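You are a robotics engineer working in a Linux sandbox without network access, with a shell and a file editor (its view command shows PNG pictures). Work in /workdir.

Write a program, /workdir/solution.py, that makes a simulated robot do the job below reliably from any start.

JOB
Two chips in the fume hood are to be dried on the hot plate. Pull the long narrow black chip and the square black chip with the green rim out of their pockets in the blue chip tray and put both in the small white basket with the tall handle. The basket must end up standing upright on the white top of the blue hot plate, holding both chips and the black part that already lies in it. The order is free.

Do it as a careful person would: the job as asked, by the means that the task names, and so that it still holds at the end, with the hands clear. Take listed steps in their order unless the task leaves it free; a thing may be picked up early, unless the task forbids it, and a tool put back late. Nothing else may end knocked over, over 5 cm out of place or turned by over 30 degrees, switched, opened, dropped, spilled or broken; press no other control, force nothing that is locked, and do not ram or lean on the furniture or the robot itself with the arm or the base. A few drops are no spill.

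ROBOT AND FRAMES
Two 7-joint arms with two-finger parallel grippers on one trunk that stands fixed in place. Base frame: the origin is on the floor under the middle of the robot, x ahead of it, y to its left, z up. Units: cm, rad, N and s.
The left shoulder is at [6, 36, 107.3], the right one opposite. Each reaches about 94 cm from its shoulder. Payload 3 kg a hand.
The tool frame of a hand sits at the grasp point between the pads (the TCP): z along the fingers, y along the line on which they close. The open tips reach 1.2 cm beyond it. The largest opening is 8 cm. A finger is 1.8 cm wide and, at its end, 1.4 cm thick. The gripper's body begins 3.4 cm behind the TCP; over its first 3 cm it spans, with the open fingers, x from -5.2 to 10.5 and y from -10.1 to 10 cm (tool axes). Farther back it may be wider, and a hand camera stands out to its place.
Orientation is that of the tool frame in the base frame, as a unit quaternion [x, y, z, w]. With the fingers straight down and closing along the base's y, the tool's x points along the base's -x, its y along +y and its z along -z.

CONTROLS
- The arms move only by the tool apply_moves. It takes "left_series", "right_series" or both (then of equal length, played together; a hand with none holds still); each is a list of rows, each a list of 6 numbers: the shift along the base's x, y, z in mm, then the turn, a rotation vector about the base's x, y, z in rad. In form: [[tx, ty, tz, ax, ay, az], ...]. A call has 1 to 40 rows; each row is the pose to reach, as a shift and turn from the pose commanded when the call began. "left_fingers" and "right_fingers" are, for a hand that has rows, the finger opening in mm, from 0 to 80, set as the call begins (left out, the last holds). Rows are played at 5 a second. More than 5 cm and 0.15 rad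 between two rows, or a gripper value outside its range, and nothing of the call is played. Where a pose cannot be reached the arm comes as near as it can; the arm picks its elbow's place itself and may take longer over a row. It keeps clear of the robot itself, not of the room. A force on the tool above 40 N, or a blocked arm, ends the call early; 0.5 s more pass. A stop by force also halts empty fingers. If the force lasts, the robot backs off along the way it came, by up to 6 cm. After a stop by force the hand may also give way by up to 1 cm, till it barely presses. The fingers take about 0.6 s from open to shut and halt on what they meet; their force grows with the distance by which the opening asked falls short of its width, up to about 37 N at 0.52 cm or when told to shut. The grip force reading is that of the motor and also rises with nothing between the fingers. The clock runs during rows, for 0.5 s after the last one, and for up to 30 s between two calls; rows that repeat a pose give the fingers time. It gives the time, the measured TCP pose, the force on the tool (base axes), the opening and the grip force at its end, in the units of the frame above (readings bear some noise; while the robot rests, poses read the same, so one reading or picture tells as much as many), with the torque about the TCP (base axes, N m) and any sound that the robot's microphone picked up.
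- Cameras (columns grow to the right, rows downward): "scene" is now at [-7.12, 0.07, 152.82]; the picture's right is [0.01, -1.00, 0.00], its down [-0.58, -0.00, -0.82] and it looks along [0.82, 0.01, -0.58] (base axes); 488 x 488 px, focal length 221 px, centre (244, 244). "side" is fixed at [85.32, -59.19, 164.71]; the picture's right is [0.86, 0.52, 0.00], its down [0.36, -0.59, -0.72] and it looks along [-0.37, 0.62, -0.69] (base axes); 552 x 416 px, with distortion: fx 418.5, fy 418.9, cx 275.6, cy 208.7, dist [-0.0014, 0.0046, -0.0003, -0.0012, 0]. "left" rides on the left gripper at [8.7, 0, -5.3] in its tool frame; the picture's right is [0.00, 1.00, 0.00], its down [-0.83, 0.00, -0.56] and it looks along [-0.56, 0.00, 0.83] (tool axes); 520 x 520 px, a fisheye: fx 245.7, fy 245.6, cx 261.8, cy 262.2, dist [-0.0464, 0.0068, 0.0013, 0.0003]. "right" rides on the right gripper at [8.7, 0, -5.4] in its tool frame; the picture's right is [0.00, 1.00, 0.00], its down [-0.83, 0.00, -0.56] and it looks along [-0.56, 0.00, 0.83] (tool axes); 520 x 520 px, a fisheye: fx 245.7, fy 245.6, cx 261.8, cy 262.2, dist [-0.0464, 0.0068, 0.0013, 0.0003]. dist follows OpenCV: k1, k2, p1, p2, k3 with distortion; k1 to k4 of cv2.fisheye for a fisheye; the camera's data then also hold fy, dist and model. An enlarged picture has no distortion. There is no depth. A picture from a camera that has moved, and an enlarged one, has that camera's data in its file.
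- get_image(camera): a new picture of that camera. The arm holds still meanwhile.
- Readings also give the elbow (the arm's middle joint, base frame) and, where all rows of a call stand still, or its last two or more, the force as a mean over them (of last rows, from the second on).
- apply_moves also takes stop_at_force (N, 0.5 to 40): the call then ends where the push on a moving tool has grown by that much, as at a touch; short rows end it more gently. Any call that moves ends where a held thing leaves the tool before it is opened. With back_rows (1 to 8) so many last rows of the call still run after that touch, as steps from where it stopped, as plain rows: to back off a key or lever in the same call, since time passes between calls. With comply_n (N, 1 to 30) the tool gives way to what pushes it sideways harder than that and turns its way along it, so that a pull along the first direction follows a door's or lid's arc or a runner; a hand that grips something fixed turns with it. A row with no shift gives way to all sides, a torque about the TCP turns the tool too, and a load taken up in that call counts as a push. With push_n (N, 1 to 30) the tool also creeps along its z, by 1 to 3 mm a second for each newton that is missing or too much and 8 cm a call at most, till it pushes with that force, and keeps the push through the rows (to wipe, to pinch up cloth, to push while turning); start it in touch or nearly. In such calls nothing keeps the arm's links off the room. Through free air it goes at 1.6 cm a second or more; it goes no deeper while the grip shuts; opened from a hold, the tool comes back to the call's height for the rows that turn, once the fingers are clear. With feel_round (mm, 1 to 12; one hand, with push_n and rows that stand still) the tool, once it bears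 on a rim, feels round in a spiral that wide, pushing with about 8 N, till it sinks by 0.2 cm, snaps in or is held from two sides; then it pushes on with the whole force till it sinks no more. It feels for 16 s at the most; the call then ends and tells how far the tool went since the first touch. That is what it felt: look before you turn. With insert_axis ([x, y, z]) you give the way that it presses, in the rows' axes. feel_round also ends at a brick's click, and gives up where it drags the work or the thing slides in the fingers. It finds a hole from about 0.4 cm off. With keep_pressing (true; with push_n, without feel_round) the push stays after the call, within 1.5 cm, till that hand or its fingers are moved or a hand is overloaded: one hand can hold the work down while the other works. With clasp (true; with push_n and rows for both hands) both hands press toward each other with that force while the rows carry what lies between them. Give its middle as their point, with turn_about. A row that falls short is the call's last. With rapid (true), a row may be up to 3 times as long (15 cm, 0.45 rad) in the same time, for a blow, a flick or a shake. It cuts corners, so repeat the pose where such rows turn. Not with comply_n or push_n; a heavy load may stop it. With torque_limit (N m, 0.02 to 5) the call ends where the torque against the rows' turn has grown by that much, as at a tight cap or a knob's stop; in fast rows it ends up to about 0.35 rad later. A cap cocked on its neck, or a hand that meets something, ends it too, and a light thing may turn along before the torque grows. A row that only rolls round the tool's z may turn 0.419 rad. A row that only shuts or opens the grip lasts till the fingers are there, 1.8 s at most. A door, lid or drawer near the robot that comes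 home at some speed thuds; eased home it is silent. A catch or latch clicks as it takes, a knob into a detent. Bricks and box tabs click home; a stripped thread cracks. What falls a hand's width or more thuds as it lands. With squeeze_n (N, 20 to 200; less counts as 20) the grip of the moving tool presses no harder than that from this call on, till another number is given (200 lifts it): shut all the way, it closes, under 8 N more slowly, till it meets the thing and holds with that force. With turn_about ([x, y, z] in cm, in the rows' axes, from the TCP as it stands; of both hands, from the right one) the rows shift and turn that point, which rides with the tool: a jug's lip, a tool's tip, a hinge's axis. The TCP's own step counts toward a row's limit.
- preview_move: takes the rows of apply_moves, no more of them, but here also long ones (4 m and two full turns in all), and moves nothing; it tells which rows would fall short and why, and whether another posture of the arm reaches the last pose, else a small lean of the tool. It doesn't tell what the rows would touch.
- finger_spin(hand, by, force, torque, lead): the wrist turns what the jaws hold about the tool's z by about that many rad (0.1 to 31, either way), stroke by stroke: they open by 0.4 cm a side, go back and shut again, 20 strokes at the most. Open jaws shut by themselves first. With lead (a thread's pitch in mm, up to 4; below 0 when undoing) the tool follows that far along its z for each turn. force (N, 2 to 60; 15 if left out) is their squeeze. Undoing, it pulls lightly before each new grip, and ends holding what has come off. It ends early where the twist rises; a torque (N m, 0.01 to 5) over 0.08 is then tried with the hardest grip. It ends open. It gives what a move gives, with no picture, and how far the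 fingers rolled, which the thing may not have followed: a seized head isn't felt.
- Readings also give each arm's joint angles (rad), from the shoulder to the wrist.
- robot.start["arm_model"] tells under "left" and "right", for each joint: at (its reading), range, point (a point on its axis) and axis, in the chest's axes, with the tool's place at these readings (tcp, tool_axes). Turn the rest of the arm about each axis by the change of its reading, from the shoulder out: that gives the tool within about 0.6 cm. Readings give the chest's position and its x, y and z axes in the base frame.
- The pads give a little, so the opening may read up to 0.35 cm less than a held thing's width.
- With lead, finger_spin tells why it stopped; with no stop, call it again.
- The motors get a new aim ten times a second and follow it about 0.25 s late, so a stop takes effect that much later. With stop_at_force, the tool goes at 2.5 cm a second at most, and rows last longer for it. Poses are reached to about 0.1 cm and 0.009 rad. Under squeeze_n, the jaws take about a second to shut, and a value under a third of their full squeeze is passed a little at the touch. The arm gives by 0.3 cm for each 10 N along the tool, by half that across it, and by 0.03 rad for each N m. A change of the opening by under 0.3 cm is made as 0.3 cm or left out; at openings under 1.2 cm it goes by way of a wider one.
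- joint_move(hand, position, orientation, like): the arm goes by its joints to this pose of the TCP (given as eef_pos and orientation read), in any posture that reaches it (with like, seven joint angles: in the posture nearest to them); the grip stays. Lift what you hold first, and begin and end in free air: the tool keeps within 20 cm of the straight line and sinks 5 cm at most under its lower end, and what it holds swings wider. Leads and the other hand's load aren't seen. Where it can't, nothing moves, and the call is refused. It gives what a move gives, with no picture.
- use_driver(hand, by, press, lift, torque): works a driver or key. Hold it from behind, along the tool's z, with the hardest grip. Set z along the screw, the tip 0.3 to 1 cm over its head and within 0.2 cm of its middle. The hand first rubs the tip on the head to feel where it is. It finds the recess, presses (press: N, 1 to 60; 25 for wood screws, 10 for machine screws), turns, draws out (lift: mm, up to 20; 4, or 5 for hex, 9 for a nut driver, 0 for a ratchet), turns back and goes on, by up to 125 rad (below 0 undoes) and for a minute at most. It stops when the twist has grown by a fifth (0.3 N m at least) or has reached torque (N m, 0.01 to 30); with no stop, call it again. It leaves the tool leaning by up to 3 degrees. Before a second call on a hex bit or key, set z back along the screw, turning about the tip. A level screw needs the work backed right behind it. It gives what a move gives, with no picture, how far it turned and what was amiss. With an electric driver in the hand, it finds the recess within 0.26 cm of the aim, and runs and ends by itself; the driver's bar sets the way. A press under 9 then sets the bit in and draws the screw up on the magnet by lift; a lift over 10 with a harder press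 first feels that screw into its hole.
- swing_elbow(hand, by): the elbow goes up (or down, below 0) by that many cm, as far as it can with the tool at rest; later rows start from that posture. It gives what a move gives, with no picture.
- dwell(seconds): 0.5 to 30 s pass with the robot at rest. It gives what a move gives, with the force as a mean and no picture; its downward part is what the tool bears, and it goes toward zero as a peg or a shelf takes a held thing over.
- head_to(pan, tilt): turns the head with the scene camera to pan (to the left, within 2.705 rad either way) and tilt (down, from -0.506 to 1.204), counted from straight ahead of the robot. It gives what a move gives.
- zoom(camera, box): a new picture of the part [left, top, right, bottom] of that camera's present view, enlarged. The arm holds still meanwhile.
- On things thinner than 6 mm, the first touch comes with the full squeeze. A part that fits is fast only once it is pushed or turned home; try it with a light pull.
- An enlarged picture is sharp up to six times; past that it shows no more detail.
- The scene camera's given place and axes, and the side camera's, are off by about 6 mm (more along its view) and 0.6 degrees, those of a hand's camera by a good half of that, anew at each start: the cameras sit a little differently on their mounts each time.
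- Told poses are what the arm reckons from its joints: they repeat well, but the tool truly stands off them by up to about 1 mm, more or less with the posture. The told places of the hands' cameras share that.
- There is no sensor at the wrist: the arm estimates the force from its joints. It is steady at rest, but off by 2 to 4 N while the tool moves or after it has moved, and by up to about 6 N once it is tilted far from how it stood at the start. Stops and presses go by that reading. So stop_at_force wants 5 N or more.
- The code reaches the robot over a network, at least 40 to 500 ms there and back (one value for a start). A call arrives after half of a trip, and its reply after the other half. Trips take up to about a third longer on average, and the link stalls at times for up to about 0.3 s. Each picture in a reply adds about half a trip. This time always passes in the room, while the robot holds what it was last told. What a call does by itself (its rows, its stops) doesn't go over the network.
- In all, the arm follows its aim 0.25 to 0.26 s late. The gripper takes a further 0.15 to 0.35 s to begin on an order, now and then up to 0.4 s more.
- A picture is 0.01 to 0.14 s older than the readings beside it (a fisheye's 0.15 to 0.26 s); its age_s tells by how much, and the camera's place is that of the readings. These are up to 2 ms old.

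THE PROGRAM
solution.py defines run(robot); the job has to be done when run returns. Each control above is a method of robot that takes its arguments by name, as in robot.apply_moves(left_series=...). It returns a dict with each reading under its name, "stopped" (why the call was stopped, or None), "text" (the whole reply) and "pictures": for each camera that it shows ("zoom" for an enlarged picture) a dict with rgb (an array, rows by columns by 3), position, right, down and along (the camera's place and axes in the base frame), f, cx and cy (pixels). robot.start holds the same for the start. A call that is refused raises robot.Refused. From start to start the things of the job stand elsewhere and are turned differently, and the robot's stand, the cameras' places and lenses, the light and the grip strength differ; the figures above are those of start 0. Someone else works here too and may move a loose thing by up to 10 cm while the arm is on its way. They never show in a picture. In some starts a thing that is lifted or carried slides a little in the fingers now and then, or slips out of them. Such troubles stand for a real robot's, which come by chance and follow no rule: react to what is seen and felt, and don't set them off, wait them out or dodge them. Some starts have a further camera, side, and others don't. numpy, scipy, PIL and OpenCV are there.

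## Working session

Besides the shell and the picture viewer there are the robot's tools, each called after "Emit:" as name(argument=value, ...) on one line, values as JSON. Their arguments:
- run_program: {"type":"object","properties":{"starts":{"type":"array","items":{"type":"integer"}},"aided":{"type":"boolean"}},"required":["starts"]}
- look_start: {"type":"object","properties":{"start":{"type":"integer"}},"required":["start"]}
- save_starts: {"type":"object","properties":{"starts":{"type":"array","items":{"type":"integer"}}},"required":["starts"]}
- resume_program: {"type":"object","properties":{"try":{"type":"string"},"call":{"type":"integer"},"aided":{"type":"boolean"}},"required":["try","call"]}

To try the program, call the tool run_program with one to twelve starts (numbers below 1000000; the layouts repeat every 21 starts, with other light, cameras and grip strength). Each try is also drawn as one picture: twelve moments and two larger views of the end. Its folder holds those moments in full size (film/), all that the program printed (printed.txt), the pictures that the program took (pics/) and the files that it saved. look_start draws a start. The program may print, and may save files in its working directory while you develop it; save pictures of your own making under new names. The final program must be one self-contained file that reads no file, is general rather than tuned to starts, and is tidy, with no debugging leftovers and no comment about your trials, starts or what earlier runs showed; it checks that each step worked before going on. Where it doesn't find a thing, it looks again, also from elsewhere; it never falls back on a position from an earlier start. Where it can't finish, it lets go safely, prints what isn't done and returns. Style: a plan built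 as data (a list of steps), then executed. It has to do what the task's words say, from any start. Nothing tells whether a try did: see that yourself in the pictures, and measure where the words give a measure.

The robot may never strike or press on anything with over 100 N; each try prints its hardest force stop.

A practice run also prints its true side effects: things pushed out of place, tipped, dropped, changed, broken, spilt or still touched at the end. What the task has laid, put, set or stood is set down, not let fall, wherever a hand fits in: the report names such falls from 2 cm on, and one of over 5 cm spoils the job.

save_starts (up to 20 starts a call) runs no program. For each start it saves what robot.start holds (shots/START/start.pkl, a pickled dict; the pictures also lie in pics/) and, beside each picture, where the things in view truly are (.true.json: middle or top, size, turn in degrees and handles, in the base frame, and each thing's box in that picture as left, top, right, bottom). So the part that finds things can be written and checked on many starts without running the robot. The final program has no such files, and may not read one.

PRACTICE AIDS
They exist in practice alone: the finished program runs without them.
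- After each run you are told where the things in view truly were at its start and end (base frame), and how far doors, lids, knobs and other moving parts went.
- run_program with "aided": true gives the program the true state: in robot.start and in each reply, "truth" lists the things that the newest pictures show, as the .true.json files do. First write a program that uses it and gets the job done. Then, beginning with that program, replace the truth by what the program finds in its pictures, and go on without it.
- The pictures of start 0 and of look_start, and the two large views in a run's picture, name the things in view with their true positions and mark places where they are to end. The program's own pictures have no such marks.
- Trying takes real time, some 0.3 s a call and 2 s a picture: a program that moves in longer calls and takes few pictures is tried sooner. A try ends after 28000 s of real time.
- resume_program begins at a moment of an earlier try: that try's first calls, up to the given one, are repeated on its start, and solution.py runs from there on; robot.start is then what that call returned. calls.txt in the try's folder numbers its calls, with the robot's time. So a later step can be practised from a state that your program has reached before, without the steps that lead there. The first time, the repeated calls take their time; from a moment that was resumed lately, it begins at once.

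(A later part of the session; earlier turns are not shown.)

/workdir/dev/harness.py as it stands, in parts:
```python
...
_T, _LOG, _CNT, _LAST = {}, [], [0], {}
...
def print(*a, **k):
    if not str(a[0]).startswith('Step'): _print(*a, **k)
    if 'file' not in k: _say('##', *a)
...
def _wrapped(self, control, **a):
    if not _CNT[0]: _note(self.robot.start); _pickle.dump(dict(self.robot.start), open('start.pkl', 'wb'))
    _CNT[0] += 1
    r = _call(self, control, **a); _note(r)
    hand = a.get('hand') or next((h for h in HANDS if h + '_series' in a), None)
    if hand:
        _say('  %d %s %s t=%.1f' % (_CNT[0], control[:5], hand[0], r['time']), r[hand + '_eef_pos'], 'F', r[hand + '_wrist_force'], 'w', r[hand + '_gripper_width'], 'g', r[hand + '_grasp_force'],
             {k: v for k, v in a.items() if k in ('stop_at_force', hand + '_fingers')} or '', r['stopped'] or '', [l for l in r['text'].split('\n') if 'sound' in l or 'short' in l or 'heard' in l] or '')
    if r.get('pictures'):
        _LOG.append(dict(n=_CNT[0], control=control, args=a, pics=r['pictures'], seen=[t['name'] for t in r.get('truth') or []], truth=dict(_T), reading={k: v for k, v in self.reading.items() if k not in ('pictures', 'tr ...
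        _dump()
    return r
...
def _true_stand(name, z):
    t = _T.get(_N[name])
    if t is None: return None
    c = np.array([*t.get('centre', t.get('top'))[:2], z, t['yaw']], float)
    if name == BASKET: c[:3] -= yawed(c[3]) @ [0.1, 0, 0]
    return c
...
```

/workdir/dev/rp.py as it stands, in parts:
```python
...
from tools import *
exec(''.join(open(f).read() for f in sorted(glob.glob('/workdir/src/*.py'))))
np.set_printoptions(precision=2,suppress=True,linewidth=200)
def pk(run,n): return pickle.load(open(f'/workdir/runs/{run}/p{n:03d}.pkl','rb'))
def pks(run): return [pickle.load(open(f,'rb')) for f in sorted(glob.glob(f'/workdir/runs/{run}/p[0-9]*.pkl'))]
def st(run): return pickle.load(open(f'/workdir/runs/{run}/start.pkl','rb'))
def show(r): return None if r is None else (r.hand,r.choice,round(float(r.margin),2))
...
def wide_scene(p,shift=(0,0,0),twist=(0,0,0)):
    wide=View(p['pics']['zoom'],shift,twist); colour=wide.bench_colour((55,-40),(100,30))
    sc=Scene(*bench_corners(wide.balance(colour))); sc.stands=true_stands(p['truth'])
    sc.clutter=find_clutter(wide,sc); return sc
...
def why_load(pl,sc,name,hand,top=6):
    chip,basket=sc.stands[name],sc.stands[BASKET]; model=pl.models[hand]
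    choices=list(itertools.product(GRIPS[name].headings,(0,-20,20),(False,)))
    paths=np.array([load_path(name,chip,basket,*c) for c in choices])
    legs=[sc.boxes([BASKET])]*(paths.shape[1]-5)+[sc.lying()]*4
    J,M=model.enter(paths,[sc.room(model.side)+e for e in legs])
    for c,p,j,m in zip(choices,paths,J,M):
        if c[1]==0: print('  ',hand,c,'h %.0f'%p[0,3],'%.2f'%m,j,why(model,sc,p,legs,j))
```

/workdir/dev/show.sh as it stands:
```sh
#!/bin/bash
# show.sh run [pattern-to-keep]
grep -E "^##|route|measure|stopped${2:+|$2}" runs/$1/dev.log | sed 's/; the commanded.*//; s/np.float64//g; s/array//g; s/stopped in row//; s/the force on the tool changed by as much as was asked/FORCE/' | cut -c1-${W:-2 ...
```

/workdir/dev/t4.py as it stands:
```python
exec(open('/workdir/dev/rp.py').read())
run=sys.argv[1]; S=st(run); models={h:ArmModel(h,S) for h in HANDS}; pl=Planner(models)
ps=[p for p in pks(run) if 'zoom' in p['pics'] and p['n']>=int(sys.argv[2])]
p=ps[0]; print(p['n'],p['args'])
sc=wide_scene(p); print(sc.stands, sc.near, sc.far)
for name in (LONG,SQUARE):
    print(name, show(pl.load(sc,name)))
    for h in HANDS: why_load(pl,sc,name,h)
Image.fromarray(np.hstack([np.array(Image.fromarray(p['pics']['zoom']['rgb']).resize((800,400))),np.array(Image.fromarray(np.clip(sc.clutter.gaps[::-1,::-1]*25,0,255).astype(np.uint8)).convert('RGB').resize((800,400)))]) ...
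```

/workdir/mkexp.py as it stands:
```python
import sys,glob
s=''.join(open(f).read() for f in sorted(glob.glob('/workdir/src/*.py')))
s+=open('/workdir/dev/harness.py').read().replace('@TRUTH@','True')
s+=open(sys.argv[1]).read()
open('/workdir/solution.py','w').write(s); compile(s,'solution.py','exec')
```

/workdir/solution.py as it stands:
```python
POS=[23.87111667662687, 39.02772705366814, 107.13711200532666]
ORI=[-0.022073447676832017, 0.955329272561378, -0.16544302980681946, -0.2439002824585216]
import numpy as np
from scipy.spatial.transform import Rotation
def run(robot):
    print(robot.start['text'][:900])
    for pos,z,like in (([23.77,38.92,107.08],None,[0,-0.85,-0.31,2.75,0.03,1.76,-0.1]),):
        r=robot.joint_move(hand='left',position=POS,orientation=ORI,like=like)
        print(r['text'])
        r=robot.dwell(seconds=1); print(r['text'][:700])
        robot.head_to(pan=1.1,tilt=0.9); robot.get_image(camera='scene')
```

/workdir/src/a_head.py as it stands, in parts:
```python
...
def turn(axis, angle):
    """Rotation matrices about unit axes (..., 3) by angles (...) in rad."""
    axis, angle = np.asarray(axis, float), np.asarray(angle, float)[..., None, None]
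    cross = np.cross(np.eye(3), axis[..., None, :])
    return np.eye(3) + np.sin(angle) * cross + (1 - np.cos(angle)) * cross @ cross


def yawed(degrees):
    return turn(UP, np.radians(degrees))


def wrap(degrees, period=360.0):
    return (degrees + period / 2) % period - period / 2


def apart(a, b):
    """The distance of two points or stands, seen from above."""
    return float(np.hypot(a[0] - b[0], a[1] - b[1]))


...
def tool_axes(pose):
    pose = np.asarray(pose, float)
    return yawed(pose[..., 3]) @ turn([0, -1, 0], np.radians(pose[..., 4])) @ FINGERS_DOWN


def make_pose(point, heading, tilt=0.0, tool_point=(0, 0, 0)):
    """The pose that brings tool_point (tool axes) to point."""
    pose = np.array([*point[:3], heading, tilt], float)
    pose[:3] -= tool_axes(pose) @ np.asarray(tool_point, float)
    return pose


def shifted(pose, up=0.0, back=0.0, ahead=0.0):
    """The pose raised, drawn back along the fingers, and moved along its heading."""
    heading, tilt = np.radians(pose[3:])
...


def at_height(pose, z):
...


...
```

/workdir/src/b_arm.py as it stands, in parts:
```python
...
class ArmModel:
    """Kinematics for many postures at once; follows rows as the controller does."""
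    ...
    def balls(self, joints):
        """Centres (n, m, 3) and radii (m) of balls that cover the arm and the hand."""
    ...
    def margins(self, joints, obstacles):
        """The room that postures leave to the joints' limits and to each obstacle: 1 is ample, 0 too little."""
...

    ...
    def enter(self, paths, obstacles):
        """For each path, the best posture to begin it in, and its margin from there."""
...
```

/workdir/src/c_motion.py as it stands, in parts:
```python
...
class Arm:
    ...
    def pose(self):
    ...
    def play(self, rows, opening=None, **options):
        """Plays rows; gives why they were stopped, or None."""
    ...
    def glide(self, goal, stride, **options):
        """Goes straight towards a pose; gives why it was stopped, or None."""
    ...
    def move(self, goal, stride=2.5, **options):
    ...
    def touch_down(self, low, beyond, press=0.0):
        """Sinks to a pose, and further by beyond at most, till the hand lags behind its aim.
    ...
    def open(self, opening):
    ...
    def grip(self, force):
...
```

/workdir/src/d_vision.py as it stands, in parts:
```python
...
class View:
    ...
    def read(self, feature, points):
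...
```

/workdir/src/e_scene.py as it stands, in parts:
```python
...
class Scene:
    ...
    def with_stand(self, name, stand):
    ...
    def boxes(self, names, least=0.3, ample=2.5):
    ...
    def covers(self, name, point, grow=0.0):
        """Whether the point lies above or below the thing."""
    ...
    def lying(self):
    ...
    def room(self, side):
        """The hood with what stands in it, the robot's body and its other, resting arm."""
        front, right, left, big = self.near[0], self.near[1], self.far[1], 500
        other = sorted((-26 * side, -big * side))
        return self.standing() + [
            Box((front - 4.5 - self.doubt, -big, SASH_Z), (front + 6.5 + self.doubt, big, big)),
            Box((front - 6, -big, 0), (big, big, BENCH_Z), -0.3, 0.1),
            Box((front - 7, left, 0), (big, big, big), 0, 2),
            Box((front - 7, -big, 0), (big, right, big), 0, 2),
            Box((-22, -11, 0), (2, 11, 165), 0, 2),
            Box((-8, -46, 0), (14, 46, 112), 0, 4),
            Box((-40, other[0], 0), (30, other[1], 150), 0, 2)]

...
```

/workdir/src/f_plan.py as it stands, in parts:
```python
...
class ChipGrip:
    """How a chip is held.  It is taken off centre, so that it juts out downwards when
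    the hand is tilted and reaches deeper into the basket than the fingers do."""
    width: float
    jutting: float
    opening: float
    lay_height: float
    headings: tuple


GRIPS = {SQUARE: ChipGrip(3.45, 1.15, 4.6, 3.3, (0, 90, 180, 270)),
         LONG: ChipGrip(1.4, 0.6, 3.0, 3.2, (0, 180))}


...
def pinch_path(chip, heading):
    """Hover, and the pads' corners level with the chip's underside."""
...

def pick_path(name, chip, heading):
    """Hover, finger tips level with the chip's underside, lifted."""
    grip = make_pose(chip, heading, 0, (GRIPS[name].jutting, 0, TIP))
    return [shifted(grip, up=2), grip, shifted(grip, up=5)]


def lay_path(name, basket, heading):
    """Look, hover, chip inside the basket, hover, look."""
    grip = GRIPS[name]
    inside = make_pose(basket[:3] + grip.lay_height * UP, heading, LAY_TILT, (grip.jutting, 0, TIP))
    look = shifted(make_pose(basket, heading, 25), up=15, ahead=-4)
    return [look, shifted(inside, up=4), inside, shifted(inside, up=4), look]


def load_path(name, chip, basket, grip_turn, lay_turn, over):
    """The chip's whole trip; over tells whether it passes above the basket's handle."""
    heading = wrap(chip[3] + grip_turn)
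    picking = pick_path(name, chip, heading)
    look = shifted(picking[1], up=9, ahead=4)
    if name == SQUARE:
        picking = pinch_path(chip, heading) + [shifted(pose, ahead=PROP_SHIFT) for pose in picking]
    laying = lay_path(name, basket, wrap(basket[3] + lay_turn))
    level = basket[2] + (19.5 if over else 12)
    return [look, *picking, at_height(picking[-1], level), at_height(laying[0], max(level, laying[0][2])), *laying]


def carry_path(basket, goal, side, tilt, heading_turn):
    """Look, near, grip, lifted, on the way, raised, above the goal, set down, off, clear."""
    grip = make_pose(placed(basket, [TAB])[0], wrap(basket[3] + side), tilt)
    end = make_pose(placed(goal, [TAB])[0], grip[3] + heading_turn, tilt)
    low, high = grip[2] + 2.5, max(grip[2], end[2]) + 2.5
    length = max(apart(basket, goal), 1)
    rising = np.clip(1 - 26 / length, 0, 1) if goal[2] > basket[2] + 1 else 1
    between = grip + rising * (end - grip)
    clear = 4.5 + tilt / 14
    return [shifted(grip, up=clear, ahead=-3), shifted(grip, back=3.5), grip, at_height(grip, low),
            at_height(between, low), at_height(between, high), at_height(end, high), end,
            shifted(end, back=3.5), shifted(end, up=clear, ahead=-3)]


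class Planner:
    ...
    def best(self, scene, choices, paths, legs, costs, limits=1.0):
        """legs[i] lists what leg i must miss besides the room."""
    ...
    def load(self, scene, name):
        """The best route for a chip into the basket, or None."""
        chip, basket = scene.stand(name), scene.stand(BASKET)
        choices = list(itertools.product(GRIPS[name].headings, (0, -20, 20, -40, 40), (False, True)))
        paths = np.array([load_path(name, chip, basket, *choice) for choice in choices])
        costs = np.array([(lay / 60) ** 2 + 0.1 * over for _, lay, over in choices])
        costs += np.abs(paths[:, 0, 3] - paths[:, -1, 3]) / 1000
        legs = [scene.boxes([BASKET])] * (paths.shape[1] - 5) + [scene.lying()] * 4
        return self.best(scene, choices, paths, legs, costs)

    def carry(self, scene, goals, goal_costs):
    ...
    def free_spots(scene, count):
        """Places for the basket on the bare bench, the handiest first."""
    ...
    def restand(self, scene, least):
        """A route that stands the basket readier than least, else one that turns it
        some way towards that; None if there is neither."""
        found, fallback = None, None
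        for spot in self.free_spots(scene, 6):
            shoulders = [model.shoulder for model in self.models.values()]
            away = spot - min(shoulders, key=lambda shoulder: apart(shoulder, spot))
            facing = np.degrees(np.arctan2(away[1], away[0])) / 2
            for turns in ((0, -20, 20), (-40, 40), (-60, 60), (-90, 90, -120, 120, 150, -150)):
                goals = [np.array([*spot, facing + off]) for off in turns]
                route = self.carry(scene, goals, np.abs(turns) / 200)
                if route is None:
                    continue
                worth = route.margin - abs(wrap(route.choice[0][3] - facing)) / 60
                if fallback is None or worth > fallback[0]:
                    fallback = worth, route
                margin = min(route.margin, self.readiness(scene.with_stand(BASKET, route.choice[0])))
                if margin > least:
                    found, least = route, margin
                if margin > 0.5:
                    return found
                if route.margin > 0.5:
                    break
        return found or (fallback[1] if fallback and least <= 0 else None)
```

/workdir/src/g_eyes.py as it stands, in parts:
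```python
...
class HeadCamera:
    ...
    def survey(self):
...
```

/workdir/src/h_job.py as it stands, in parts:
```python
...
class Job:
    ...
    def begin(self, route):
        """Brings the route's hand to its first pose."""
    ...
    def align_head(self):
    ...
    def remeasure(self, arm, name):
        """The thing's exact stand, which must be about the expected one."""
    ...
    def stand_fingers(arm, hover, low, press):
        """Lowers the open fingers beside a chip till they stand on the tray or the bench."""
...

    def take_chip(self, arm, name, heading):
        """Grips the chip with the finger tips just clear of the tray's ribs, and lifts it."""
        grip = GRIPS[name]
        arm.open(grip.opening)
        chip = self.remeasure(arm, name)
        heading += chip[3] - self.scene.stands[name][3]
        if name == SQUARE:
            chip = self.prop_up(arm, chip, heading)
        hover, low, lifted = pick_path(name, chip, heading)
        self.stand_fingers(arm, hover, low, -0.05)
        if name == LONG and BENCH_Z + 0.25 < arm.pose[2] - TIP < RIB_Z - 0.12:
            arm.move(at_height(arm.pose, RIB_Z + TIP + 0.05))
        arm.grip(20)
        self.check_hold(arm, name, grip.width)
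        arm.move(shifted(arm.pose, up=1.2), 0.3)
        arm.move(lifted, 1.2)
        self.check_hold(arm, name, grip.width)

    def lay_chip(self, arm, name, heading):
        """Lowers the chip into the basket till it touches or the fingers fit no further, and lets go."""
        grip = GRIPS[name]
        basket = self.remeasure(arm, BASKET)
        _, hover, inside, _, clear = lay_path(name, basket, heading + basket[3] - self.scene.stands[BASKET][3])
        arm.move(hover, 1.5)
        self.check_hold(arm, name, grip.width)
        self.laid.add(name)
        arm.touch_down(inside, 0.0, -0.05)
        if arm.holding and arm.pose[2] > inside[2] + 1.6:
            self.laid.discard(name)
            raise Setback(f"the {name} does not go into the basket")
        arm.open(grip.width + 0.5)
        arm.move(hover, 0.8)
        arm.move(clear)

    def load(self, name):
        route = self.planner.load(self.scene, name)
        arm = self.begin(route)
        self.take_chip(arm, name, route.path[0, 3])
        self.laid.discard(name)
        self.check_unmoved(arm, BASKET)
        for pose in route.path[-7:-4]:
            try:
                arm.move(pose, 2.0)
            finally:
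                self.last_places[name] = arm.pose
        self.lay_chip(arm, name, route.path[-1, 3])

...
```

```bash
cd /workdir && cat > /tmp/a.py <<'E'
exec(open('/workdir/dev/rp.py').read())
import re
for d in sorted(glob.glob('/workdir/runs/019*')+glob.glob('/workdir/runs/020*')):
    run=os.path.basename(d); ps=pks(run); p=[q for q in ps if 'zoom' in q['pics']][0]; sc=wide_scene(p); P=sc.stands[PLATE]
    print(run,P[:2],'near',sc.near-P[:2],'far',sc.far-P[:2])
run='020_start61'; S=st(run); m=ArmModel('left',S); p=pk(run,9); sc=wide_scene(p)
q=np.array([[-0.024, -0.873, -0.279, 2.756, 0.045, 1.758, -0.113]]); c,r=m.balls(q); print(m.margins(q,sc.room(1)))
for i in np.argsort(-(c[0,:,1]+r))[:6]: print(i,c[0,i],r[i])
for i in np.argsort(-(c[0,:,0]+r))[:4]: print(i,c[0,i],r[i])
Image.fromarray(p['pics']['zoom']['rgb']).save('/tmp/z.png')
E
python3 /tmp/a.py; ls runs/021_start61/pics; python3 -c "
from PIL import Image
import glob
a=Image.open('/tmp/z.png'); b=Image.open(sorted(glob.glob('/workdir/runs/021_start61/pics/*scene.png'))[-1]).resize((800,800)); print(a.size)
S=Image.new('RGB',(1600,800)); S.paste(a.resize((800,int(800*a.size[1]/a.size[0]))),(0,0)); S.paste(b,(800,0)); S.save('/tmp/s.png')"
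```

```text
019_start44 [60. 12.] near [ -22. -105.] far [54.5 34. ]
019_start45 [70.  7.] near [ -21.5 -102. ] far [52.5 34. ]
019_start53 [65. 12.] near [ -21. -108.] far [56. 33.]
020_start48 [60. 22.] near [ -22.5 -103.5] far [54. 36.]
020_start49 [60. 22.] near [ -20.5 -105. ] far [56.  33.5]
020_start54 [70. 22.] near [ -22.  -104.5] far [53.5 33.5]
020_start55 [70. 17.] near [ -22.  -104.5] far [53.5 33. ]
020_start56 [60. 32.] near [ -21. -106.] far [56.5 35. ]
020_start57 [60. 12.] near [ -21.  -102.5] far [54.5 34. ]
020_start58 [75. 27.] near [ -20. -105.] far [57.5 35. ]
020_start59 [60. 17.] near [ -22. -104.] far [52. 33.]
020_start60 [60. 22.] near [ -22.  -105.5] far [54.5 34.5]
020_start61 [60. 17.] near [ -21.  -103.5] far [57.  36.5]
020_start62 [75. 12.] near [ -22. -103.] far [53.5 34.5]
020_start63 [70. 22.] near [ -21.5 -102.5] far [53.5 36. ]
[[0.8  1.   1.   1.   1.   0.98 1.   1.   1.   1.  ]]
37 [ 28.8   49.06 116.39] 2.6
31 [ 26.7   49.05 112.25] 2.6
42 [ 35.01  46.95 128.86] 4.6
3 [ 25.22  44.81 129.09] 6.0
24 [ 25.16  48.33 109.27] 2.1
41 [ 33.48  45.82 125.92] 4.6
42 [ 35.01  46.95 128.86] 4.6
41 [ 33.48  45.82 125.92] 4.6
40 [ 31.72  44.53 122.57] 4.6
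39 [ 29.97  43.23 119.22] 4.6
022_scene.json
022_scene.png
(488, 488)
```

View /tmp/s.png

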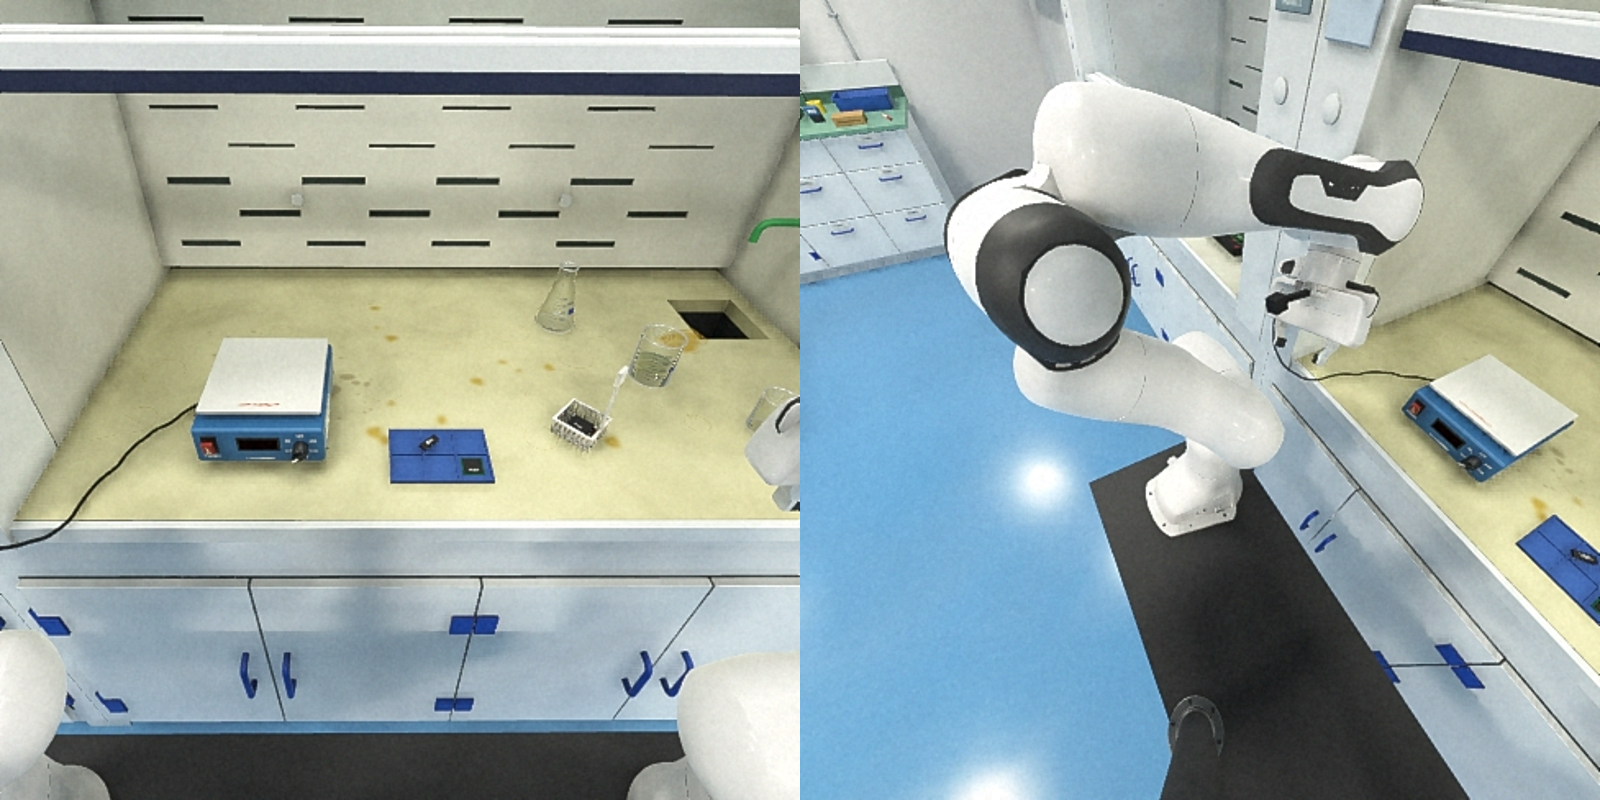

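```bash
cd /workdir && python3 - <<'E'
import re
def sub(f,a,b,n=1):
    s=open(f).read(); assert s.count(a)>=1,(f,a); open(f,'w').write(s.replace(a,b) if n==0 else s.replace(a,b,n))
sub('src/e_scene.py','''            Box((front - 7, left, 0), (big, big, big), 0, 2),
            Box((front - 7, -big, 0), (big, right, big), 0, 2),''','''            Box((front - 5, left, 0), (big, big, big), 2 + self.doubt, 4.5 + self.doubt),
            Box((front - 5, -big, 0), (big, right, big), 2 + self.doubt, 4.5 + self.doubt),''')
sub('dev/harness.py',"if 'sound' in l or","if 'sound' in l or 'leant' in l or")
sub('dev/show.sh','route|measure|stopped','route|measure|stopped|leant')
E
cat > dev/cover.py <<'E'
exec(open('/workdir/dev/rp.py').read())
run=sys.argv[1]; S=st(run); models={h:ArmModel(h,S) for h in HANDS}
p=[q for q in pks(run) if 'zoom' in q['pics']][0]; sc=wide_scene(p); P=sc.stands[PLATE]; print(P,sc.near,sc.far)
xs=np.arange(P[0]-19,P[0]+30,4.); ys=np.arange(P[1]-14,P[1]-66,-4.)
def path(c,h,t):
    g=make_pose(c,h,t,PAD_CORNER); return [shifted(make_pose(c,h,0,PAD_CORNER),up=9,ahead=4) if t==0 else shifted(g,up=8),shifted(g,up=2),g,shifted(g,up=5)]
H=np.arange(-180,180,30.)
res={}
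for t in (0,25):
    paths=np.array([path(np.array([x,y,87.5]),h,t) for x in xs for y in ys for h in H])
    m=np.max([mod.enter(paths,[sc.room(mod.side)]*3)[1] for mod in models.values()],0)
    res[t]=m.reshape(len(xs),len(ys),len(H))>0.05
def cnt(ok,k): return ok.reshape(len(xs),len(ys),k,-1).any(2).mean(2)
print('   ',' '.join('%3d'%y for y in ys))
for i in range(len(xs))[::-1]:
    print('%3d'%xs[i],'   |   '.join(''.join('%2s'%('.' if v==1 else int(v*6+.5)) for v in c[i]) for c in (cnt(res[0],2),cnt(res[0]|res[25],2),cnt(res[0],4),cnt(res[0]|res[25],4))))
E
time python3 dev/cover.py 020_start59 & python3 dev/cover.py 020_start58 > /tmp/c2.txt; wait; cat /tmp/c2.txt
```

```text
[ 60.  17.  97. -90.] [ 38. -87.] [112.  50.]
      3  -1  -5  -9 -13 -17 -21 -25 -29 -33 -37 -41 -45
 89  0 0 0 0 0 0 0 0 0 0 0 0 0   |    0 0 0 2 2 4 4 1 0 0 0 0 0   |    0 0 0 0 0 0 0 0 0 0 0 0 0   |    0 0 0 4 4 . . 2 0 0 0 0 0
 85  0 0 0 0 0 0 1 3 1 0 0 0 0   |    3 3 3 4 4 . . 4 2 0 0 0 0   |    0 0 0 0 0 0 2 . 2 0 0 0 0   |    . . . . . . . . 4 0 0 0 0
 81  0 0 0 3 3 3 3 4 0 0 0 0 0   |    5 . . . . . . . 4 4 0 0 0   |    0 0 0 . . . . . 0 0 0 0 0   |    . . . . . . . . . . 0 0 0
 77  1 4 3 3 . . . . 4 1 1 0 0   |    2 5 . . . . . . . 5 4 0 0   |    2 . . . . . . . . 2 2 0 0   |    2 . . . . . . . . . . 0 0
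 73  2 4 . . . . . . . 4 2 2 0   |    3 4 . . . . . . . . 3 2 0   |    2 . . . . . . . . . 4 2 0   |    4 . . . . . . . . . . 2 0
 69  0 4 . . . . . . . . 4 0 0   |    2 4 . . . . . . . . 5 1 0   |    0 . . . . . . . . . . 0 0   |    4 . . . . . . . . . . 2 0
 65  0 2 . . . . . . 5 5 4 2 0   |    2 3 . . . . . . . . 5 3 1   |    0 4 . . . . . . . . 4 2 0   |    4 . . . . . . . . . . 4 2
 61  0 1 . . . . 3 0 0 0 0 3 1   |    1 3 . . . . . . . . 5 4 4   |    0 2 . . . . . 0 0 0 0 . 2   |    2 . . . . . . . . . . . .
 57  0 1 . . . . . 5 2 2 3 5 4   |    1 3 . . . . . . . . . . 5   |    0 2 . . . . . . 4 4 . . .   |    2 . . . . . . . . . . . .
 53  0 2 . . . . . . 5 5 . . .   |    2 4 . . . . . . . . . . .   |    0 4 . . . . . . . . . . .   |    4 . . . . . . . . . . . .
 49  0 4 . . . . . . . . . . .   |    3 5 . . . . . . . . . . .   |    0 . . . . . . . . . . . .   |    . . . . . . . . . . . . .
 45  3 5 . . . . . . . . . . .   |    4 5 . . . . . . . . . . .   |    4 . . . . . . . . . . . .   |    . . . . . . . . . . . . .
 41  5 . . . . . . . . . . . .   |    . . . . . . . . . . . . .   |    . . . . . . . . . . . . .   |    . . . . . . . . . . . . .
[ 75.  27.  97. -90.] [ 55. -78.] [132.5  62. ]
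     13   9   5   1  -3  -7 -11 -15 -19 -23 -27 -31 -35
104  0 0 0 0 0 0 0 0 0 0 0 0 0   |    0 0 0 0 0 0 0 0 0 0 0 0 0   |    0 0 0 0 0 0 0 0 0 0 0 0 0   |    0 0 0 0 0 0 0 0 0 0 0 0 0
100  0 0 0 0 0 0 0 0 0 0 0 0 0   |    0 0 0 0 0 0 0 0 0 0 0 0 0   |    0 0 0 0 0 0 0 0 0 0 0 0 0   |    0 0 0 0 0 0 0 0 0 0 0 0 0
 96  0 0 0 0 0 0 0 0 0 0 0 0 0   |    0 0 0 0 0 0 0 0 0 0 0 0 0   |    0 0 0 0 0 0 0 0 0 0 0 0 0   |    0 0 0 0 0 0 0 0 0 0 0 0 0
 92  0 0 0 0 0 0 0 0 0 0 0 0 0   |    0 0 0 0 0 0 0 0 0 2 0 0 0   |    0 0 0 0 0 0 0 0 0 0 0 0 0   |    0 0 0 0 0 0 0 0 0 4 0 0 0
 88  0 0 0 0 0 0 0 0 0 0 0 0 0   |    0 0 0 0 0 0 0 2 3 4 3 2 0   |    0 0 0 0 0 0 0 0 0 0 0 0 0   |    0 0 0 0 0 0 0 4 . . 4 4 0
 84  0 0 0 0 0 0 0 0 3 3 3 1 0   |    0 0 0 0 0 0 1 2 . . 4 3 0   |    0 0 0 0 0 0 0 0 . . . 2 0   |    0 0 0 0 0 0 2 4 . . . . 0
 80  0 0 0 0 0 0 0 1 3 4 . 3 1   |    0 0 0 0 0 0 0 2 4 . . 5 4   |    0 0 0 0 0 0 0 2 . . . 4 2   |    0 0 0 0 0 0 0 4 . . . . .
 76  0 0 0 0 0 0 0 0 1 . . 5 2   |    0 0 0 0 0 0 0 3 5 . . . 5   |    0 0 0 0 0 0 0 0 2 . . . 4   |    0 0 0 0 0 0 0 . . . . . .
 72  0 0 0 0 0 0 0 0 3 . . . .   |    0 0 0 0 0 0 0 4 5 . . . .   |    0 0 0 0 0 0 0 0 4 . . . .   |    0 0 0 0 0 0 0 . . . . . .
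 68  0 0 0 0 0 0 0 0 2 . . . .   |    0 0 0 0 0 0 0 5 5 . . . .   |    0 0 0 0 0 0 0 0 4 . . . .   |    0 0 0 0 0 0 0 . . . . . .
 64  0 0 0 0 0 0 2 2 . . . . .   |    0 0 0 0 1 2 4 5 . . . . .   |    0 0 0 0 0 0 2 2 . . . . .   |    0 0 0 0 2 4 . . . . . . .
 60  0 0 0 0 0 4 . . . . . . .   |    1 0 0 4 4 5 . . . . . . .   |    0 0 0 0 0 4 . . . . . . .   |    2 0 0 . . . . . . . . . .
 56  1 0 1 1 4 . . . . . . . .   |    3 4 4 5 5 . . . . . . . .   |    2 0 2 2 4 . . . . . . . .   |    . . . . . . . . . . . . .
real	0m11.387s
user	0m9.482s
sys	0m0.430s
```

```bash
cd /workdir && cat > dev/ed.py <<'E'
def sub(f,a,b):
    f='/workdir/src/'+f+'.py' if '/' not in f else f
    s=open(f).read(); assert s.count(a)==1,(f,s.count(a),a); open(f,'w').write(s.replace(a,b))
E
python3 - <<'E'
exec(open('/workdir/dev/ed.py').read())
sub('f_plan','''    jutting: float
    opening: float
    lay_height: float
    headings: tuple


GRIPS = {SQUARE: ChipGrip(3.45, 1.15, 4.6, 3.3, (0, 90, 180, 270)),
         LONG: ChipGrip(1.4, 0.6, 3.0, 3.2, (0, 180))}
''','''    jutting: float      # how far its middle lies behind the pads' corners
    opening: float
    lay_height: float
    headings: tuple

    def held_point(self, tilt):
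        """The middle of the chip's underside in tool axes, if it was taken with this tilt."""
        return PAD_CORNER + self.jutting * turn([0, 1, 0], np.radians(tilt))[:, 0]


GRIPS = {SQUARE: ChipGrip(3.45, 0.28, 4.6, 3.3, (0, 90, 180, 270)),
         LONG: ChipGrip(1.4, -0.27, 3.0, 3.2, (0, 180))}
''')
sub('f_plan','''def pick_path(name, chip, heading):''','''def pick_path(name, chip, heading, tilt):''')
sub('f_plan','''    grip = make_pose(chip, heading, 0, (GRIPS[name].jutting, 0, TIP))''','''    grip = make_pose(chip, heading, tilt, GRIPS[name].held_point(tilt))''')
sub('f_plan','''def lay_path(name, basket, heading):''','''def lay_path(name, basket, heading, pick_tilt):''')
sub('f_plan','''LAY_TILT, (grip.jutting, 0, TIP))''','''LAY_TILT, grip.held_point(pick_tilt))''')
sub('f_plan','''def load_path(name, chip, basket, grip_turn, lay_turn, over):''','''def load_path(name, chip, basket, grip_turn, tilt, lay_turn, over):''')
sub('f_plan','''pick_path(name, chip, heading)
    look''','''pick_path(name, chip, heading, tilt)
    look''')
sub('f_plan','''wrap(basket[3] + lay_turn))''','''wrap(basket[3] + lay_turn), tilt)''')
sub('f_plan','''    return [shifted(grip, up=clear, ahead=-3), shifted(grip, back=3.5)''','''    return [shifted(grip, up=clear, ahead=-3 - tilt / 12), shifted(grip, back=3.5)''')
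sub('f_plan','''        choices = list(itertools.product(GRIPS[name].headings, (0, -20, 20, -40, 40), (False, True)))
        paths = np.array([load_path(name, chip, basket, *choice) for choice in choices])
        costs = np.array([(lay / 60) ** 2 + 0.1 * over for _, lay, over in choices])
        costs += np.abs(paths[:, 0, 3] - paths[:, -1, 3]) / 1000
        legs = [scene.boxes([BASKET])] * (paths.shape[1] - 5) + [scene.lying()] * 4
        return self.best(scene, choices, paths, legs, costs)
''','''        routes = []
        for tilt in (0, PINCH_TILT):
            choices = list(itertools.product(GRIPS[name].headings, [tilt], (0, -20, 20, -40, 40), (False, True)))
            paths = np.array([load_path(name, chip, basket, *choice) for choice in choices])
            costs = np.array([(lay / 60) ** 2 + 0.2 * over for *_, lay, over in choices])
            costs += np.abs(paths[:, 0, 3] - paths[:, -1, 3]) / 1000
            legs = [scene.boxes([BASKET])] * (paths.shape[1] - 5) + [scene.lying()] * 4
            routes += filter(None, [self.best(scene, choices, paths, legs, costs)])
            if routes and routes[0].margin > 0.3:
                break
        return max(routes, key=lambda route: route.margin, default=None)
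''')
sub('f_plan','''                worth = route.margin - abs(wrap(route.choice[0][3] - facing)) / 60
                if fallback is None or worth > fallback[0]:
                    fallback = worth, route
''','''                gain = abs(wrap(scene.stands[BASKET][3] - facing)) - abs(wrap(route.choice[0][3] - facing))
                if gain > 25 and (fallback is None or route.margin + gain / 60 > fallback[0]):
                    fallback = route.margin + gain / 60, route
''')
sub('f_plan','self.free_spots(scene, 6)','self.free_spots(scene, 6 if least > 0 else 12)')
sub('h_job','''    def take_chip(self, arm, name, heading):''','''    def take_chip(self, arm, name, heading, tilt):''')
sub('h_job','''        hover, low, lifted = pick_path(name, chip, heading)
        self.stand_fingers(arm, hover, low, -0.05)
        if name == LONG and BENCH_Z + 0.25 < arm.pose[2] - TIP < RIB_Z - 0.12:
            arm.move(at_height(arm.pose, RIB_Z + TIP + 0.05))
''','''        hover, low, lifted = pick_path(name, chip, heading, tilt)
        self.stand_fingers(arm, hover, low, -0.05)
        tips = POCKET_Z + arm.pose[2] - low[2]
        if name == LONG and self.scene.covers(TRAY, chip) and tips < RIB_Z - 0.12:
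            arm.move(shifted(arm.pose, up=RIB_Z + 0.05 - tips))
''')
sub('h_job','''    def lay_chip(self, arm, name, heading):''','''    def lay_chip(self, arm, name, heading, pick_tilt):''')
sub('h_job','''        _, hover, inside, _, clear = lay_path(name, basket, heading + basket[3] - self.scene.stands[BASKET][3])
''','''        heading += basket[3] - self.scene.stands[BASKET][3]
        _, hover, inside, _, clear = lay_path(name, basket, heading, pick_tilt)
''')
sub('h_job','''self.take_chip(arm, name, route.path[0, 3])''','''self.take_chip(arm, name, *route.path[0, 3:])''')
sub('h_job','''self.lay_chip(arm, name, route.path[-1, 3])''','''self.lay_chip(arm, name, route.path[-1, 3], route.path[0, 4])''')
sub('/workdir/dev/rp.py','GRIPS[name].headings,(0,-20,20)','GRIPS[name].headings,(0,25),(0,)')
sub('/workdir/dev/rp.py','if c[1]==0: print','print')
E
python3 - <<'E'
exec(open('/workdir/dev/rp.py').read())
print(GRIPS[SQUARE].held_point(0),GRIPS[SQUARE].held_point(25))
p=pick_path(SQUARE,np.array([50,0,87.9,0]),0,25)[1]; print(p,p[:3]+tool_axes(p)@PAD_CORNER)
E
python3 dev/t4.py 020_start59 135 | grep -v "^  "; cat dev/t3.py
```

```text
[1.15 0.   1.23] [1.12 0.   1.11]
[50.55  0.   89.38  0.   25.  ] [50.28  0.   87.9 ]
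139 {'camera': 'scene', 'box': [63, 211, 448, 320]}
{'hot plate': array([ 60.,  17.,  97., -90.]), 'tray': array([ 50.2, -11.3,  87.5, -91. ]), 'basket': array([ 69.4, -18.6,  87.5,  23. ]), 'square chip': array([ 47.6, -16.2,  87.9, -91. ]), 'long chip': array([ 56.7, -23.3,  87.9,  -8. ])} [ 38. -87.] [112.   49.5]
long chip ('left', (0, 25.0, -20, False), 1.0)
square chip ('left', (90, 0, -20, False), 0.88)
exec(open('/workdir/dev/rp.py').read())
np.set_printoptions(precision=1)
def scene_of(s,rng=None):
    T=truth(s); P=np.array(T['blue hot plate top']['top'])
    g=lambda n,z:np.array([*T[n]['centre'][:2],z,T[n]['yaw']])
    sc=Scene(P[:2]+[-22,-104],P[:2]+[53,34.5],{PLATE:np.array([*P,0]),BASKET:g('dipping basket',87.5),SQUARE:g('ball grid chip',87.9),LONG:g('long chip',87.9)})
    fl=grid(sc.near,sc.far,0.4,0); m=np.zeros(fl.shape[:2],bool)
    for d,r in (((28,-57),4.3),((10,-70),4),((-4,-84),3)):
        c=P[:2]+d; a=np.degrees(np.arctan2(c[1],c[0]+7))
        m|=Box((0,0,-1),(12,0,1),stand=np.array([*c,0,a])).distance(fl)<r+1.5
    sc.clutter=Clutter(m,fl[0,0],0.4)
    sc.stands[TRAY]=np.array([P[0]-10,P[1]-28,87.5,0])
    return sc
def tester(M):
    RP={h:np.array([22,42*M[h].side,114,0,0.]) for h in HANDS}
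    rest={h:M[h].solve(np.array([[0,-1,0,2.7,0,1.8,0.]]),RP[h][None],20)[0][0] for h in HANDS}
    rnd=np.random.default_rng(0)
    def one(m,qs,ps,obs):
        for k in range(1):
            t0=time.time(); w=m.passage(*qs,obs,rnd); k=10*(time.time()-t0)
            if w is not None:
                W=np.array([qs[0]]+w); D=np.concatenate([np.linspace(a,b,12) for a,b in zip(W,W[1:])]); t=m.forward(D)[2]
                return '[%d n%d m%.1f z%.0f L%.0f/%.0f]'%(k,len(w),m.margins(D[6:-6],obs).min(),t[:,2].min(),np.linalg.norm(np.diff(t,axis=0),axis=1).sum(),np.linalg.norm(t[0]-t[-1]))
        return '[NO PASSAGE]'
    def ps(r,sc,after=None):
        if r is None: return ''
        m=M[r.hand]; q=r.joints[None]
        for a,b in zip(r.path,r.path[1:]):
            for p in np.linspace(a,b,12)[1:]: q,_=m.solve(q,p[None])
        return one(m,[rest[r.hand],r.joints],[RP[r.hand],r.path[0]],sc.room_for_travel(m.side))+one(m,[q[0],rest[r.hand]],[r.path[-1],RP[r.hand]],(after or sc).room_for_travel(m.side))
    return ps
def sh(r): return None if r is None else '%s %s %.2f'%(r.hand[0],' '.join(str(np.round(c,0)) for c in r.choice),r.margin)
if __name__=='__main__':
  for s in map(int,sys.argv[1:]):
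    t0=time.time(); S=start(s); M={h:ArmModel(h,S) for h in HANDS}; pl=Planner(M); sc=scene_of(s); ps=tester(M)
    print(s,'P',sc.stands[PLATE][:2],'basket',sc.stands[BASKET])
    for n in (SQUARE,BASKET):
        r=pl.inspect(sc,sc.stands[n]); print('     insp',sh(r),ps(r,sc))
    for i in range(3):
        m=pl.readiness(sc)
        if m>(0.3 if i==0 else 0.05): break
        r=pl.restand(sc,m); new=sc.with_stand(BASKET,r.choice[0]) if r else None
        print('   ready %.2f'%m,'restand',sh(r),ps(r,sc,new),'%.1fs'%(time.time()-t0))
        if r is None: break
        sc=new
    for r in (pl.load(sc,LONG),pl.load(sc,SQUARE)): print('     ',sh(r),ps(r,sc))
    r=pl.deliver(sc); print('     ',sh(r),ps(r,sc,r and sc.with_stand(BASKET,r.choice[0])),'  ready %.2f  %.1fs'%(m,time.time()-t0),flush=True)
```

```bash
cd /workdir && (python3 dev/t3.py 0 1 2 3 4 5 6 7 8 9 10 > /tmp/o1.txt & python3 dev/t3.py 11 12 13 14 15 16 17 18 19 20 > /tmp/o2.txt; wait); cat /tmp/o1.txt /tmp/o2.txt | grep -v insp | sed 's/\[[0-9]* n[0-9]* m\([-0-9.]*\) z[0-9]* L[0-9/]*\]/ <\1>/g; s/  */ /g' | awk '/^[0-9]/{printf "\n%s %s %s %s:",$1,$3,$4,$5; next} {printf " |%s",$0}' | cut -c1-330; grep -c "NO PASS" /tmp/o1.txt /tmp/o2.txt
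```

```text
0 [70. 22.] basket: | r 0 0 0 0.0 1.00 <0.8> <0.8> | r 90 0 0 0.0 1.00 <0.8> <0.8> | r [ 70. 22. 97. -19.] 90 50 0.0 1.00 <0.8> <0.7> ready 1.00 28.3s
1 [65. 22.] basket: | l 0 0 40 0.0 1.00 <0.8> <0.7> | l 0 0 20 0.0 0.65 <0.8> <0.7> | l [ 65. 22. 97. -151.] 90 50 0.0 0.42 <0.8> <0.7> ready 0.42 32.5s
2 [60. 12.] basket: | l 0 0 20 0.0 0.62 <0.7> <0.5> | l 90 0 0 0.0 0.67 <0.7> <0.2> | r [ 60. 12. 97. -68.] 180 50 30.0 1.00 <0.5> <0.5> ready 0.62 51.5s
3 [70. 7.] basket: | r 180 0 20 0.0 1.00 <0.8> <0.7> | r 180 0 20 0.0 1.00 <0.8> <0.7> | r [ 70. 7. 97. -94.] 180 50 30.0 0.90 <0.7> <0.8> ready 0.90 33.2s
4 [70. 22.] basket: | l 0 0 40 0.0 0.64 <0.8> <0.7> | l 0 0 40 0.0 0.80 <0.8> <0.7> | r [ 70. 22. 97. -108.] 180 35 0.0 1.00 <0.8> <0.7> ready 0.64 31.4s
5 [60. 17.] basket: | ready 0.00 restand r [ 55. -28. 88. -15.] 180 35 130.0 0.90 <0.6> <0.6> 24.8s | l 0 0 -20 0.0 0.65 <0.7> <0.7> | l 0 0 -20 0.0 1.00 <0.7> <0.7> | r [60. 17. 97. 15.] 90 50 30.0 0.57 <0.5> <0.6> ready 0.57 44.1s
6 [60. 22.] basket: | l 180 0 -40 0.0 0.77 <0.7> <0.7> | l 0 0 0 0.0 0.86 <0.7> <0.7> | r [60. 22. 97. 8.] 90 50 0.0 0.36 <0.6> <0.5> ready 0.36 28.6s
7 [60. 22.] basket: | l 0 0 -20 0.0 0.86 <0.7> <0.7> | l 0 0 -20 0.0 0.84 <0.7> <0.7> | r [60. 22. 97. 91.] 0 35 60.0 1.00 <0.4> <0.6> ready 0.84 33.0s
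8 [60. 17.] basket: | l 0 0 20 0.0 0.77 <0.7> <0.7> | l 0 0 0 0.0 1.00 <0.7> <0.7> | r [ 60. 17. 97. -28.] 0 50 30.0 0.35 <0.7> <0.7> ready 0.35 25.7s
9 [65. 27.] basket: | ready 0.00 restand l [ 70. 2. 88. -34.] 90 50 144.0 0.96 <0.7> <0.8> 21.7s | l 180 0 0 0.0 1.00 <0.7> <0.7> | r 90 0 0 0.0 1.00 <0.8> <0.8> | r [ 65. 27. 97. -34.] 90 50 0.0 0.72 <0.6> <0.6> ready 0.72 38.1s
10 [80. 2.] basket: | r 180 0 -20 1.0 1.00 <0.8> <0.8> | r 0 25.0 -20 1.0 0.85 <0.8> <0.8> | r [ 80. 2. 97. 185.] 270 50 60.0 0.61 <0.8> <0.8> ready 0.61 15.4s
11 [65. 12.] basket: | r 180 25.0 -40 1.0 0.93 <0.8> <0.8> | r 180 25.0 -40 1.0 1.00 <0.8> <0.5> | r [ 65. 12. 97. -75.] 180 50 90.0 0.75 <0.8> <0.7> ready 0.75 32.5s
12 [70. 22.] basket: | r 0 0 0 0.0 0.99 <0.8> <0.8> | r 90 0 0 0.0 1.00 <0.8> <0.7> | r [ 70. 22. 97. -20.] 90 50 0.0 0.90 <0.7> <0.8> ready 0.90 28.5s
13 [70. 17.] basket: | r 0 0 -20 0.0 1.00 <0.8> <0.8> | r 90 0 0 0.0 1.00 <0.8> <0.8> | r [70. 17. 97. 71.] 0 50 60.0 1.00 <0.8> <0.7> ready 1.00 28.4s
14 [60. 32.] basket: | ready 0.00 restand l [65. -1. 88. 35.] 180 20 -99.0 0.73 <0.6> <0.6> 29.1s | r 0 0 -20 0.0 1.00 <0.7> <0.7> | r 180 0 -20 0.0 0.97 <0.7> <0.7> | r [ 60. 32. 97. -25.] 90 50 -60.0 0.53 <0.6> <0.3> ready 0.53 47.6s
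15 [60. 12.] basket: | ready 0.00 restand r [ 65. -13. 88. 11.] 90 0 179.0 0.79 <0.7> <0.4> 28.8s | l 180 0 0 0.0 0.93 <0.6> <0.7> | l 0 0 0 0.0 1.00 <0.8> <0.7> | r [60. 12. 97. 11.] 90 50 0.0 1.00 <0.2> <0.3> ready 0.93 54.9s
16 [75. 27.] basket: | ready 0.00 restand r [ 62. -18. 88. 9.] 270 20 -84.0 1.00 <0.8> <0.8> 18.0s | l 0 0 0 0.0 1.00 <0.7> <0.8> | l 0 25.0 0 0.0 1.00 <0.8> <0.8> | l [75. 27. 97. 39.] 270 50 30.0 0.70 <0.8> <0.8> ready 0.70 37.2s
17 [60. 17.] basket: | l 180 0 -20 0.0 0.57 <0.6> <0.8> | l 90 0 -20 0.0 0.83 <0.6> <0.7> | r [60. 17. 97. 23.] 90 50 0.0 1.00 <0.5> <0.6> ready 0.57 33.2s
18 [60. 22.] basket: | l 180 0 0 0.0 1.00 <0.7> <0.7> | l 0 0 -20 0.0 0.96 <0.7> <0.7> | r [60. 22. 97. -2.] 90 50 30.0 1.00 <0.6> <0.5> ready 0.96 26.6s
19 [60. 17.] basket: | l 0 0 40 0.0 0.78 <0.7> <0.8> | l 0 0 40 0.0 1.00 <0.7> <0.7> | r [ 60. 17. 97. -75.] 180 50 60.0 0.75 <0.7> <0.5> ready 0.75 26.0s
20 [75. 12.] basket: | ready 0.00 restand r [ 80. -13. 88. 9.] 0 20 19.0 1.00 <0.8> <0.7> 15.5s | r 0 0 0 0.0 1.00 <0.8> <0.8> | r 90 0 0 0.0 1.00 <0.8> <0.8> | r [75. 12. 97. 69.] 0 50 60.0 1.00 <0.8> <0.8> ready 1.00 31.1s
/tmp/o1.txt:0
/tmp/o2.txt:0
```

```bash
cd /workdir && cat > /tmp/e2.py <<'E'

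def run(robot):
    job = Job(robot); job.survey(); job.align_head(); job.survey()
    job.scene.stands[BASKET] = job.scene.stands[BASKET]
    del job.scene.stands[LONG]
    route = None
    for spot in job.planner.free_spots(job.scene, 6):
        route = job.planner.load(job.scene.with_stand(BASKET, [*spot, 0]), SQUARE)
        if route: break
    arm = job.begin(route); heading = route.path[0, 3]
    arm.open(4.6); job.remeasure(arm, SQUARE)
    res = []
    for opening in (4.6, 4.2):
      for off in (0, 0.2, -0.2):
        for press in (0.1, 0.35, 0.8):
            chip = _true_stand(SQUARE, POCKET_Z); t0 = np.array(_T.get('chip tray', {'centre': [0, 0, 0]})['centre'])
            h = heading + wrap(chip[3] - heading, 90)
            chip[:3] += yawed(h) @ [0, off, 0]
            hover, low = pinch_path(chip, h)
            arm.move(hover, opening=opening)
            arm.touch_down(low, 0.8, press); pinch = arm.pose; f0 = arm.read('wrist_force')[2]
            st = arm.play(np.zeros((6, 6)), 0.0, squeeze_n=20); w = arm.opening; z1 = arm.pose[2]
            t1 = np.array(_T.get('chip tray', {'centre': [0, 0, 0]})['centre'])
            s2 = arm.glide(shifted(pinch, up=0.65), 0.3); w2 = arm.opening; zc = _T['ball grid chip']['centre'][2]
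            arm.glide(shifted(pinch, up=0.08), 0.3)
            arm.play(np.zeros((3, 6)), opening); arm.glide(hover, 0.8)
            res.append('o%.1f off%+.1f p%.2f: F%4.1f dz%+.2f w%.2f %.2f up%.1f tray%.1f %s' % (opening, off, press, f0, z1 - pinch[2], w, w2, zc - 88.1, apart(t0, t1), 'STOP' if st else ''))
    open('res.txt', 'w').write(arm.hand + ' %d\n' % heading + '\n'.join(res) + '\n')
E
python3 mkexp.py /tmp/e2.py
```

```text
(no output)
```

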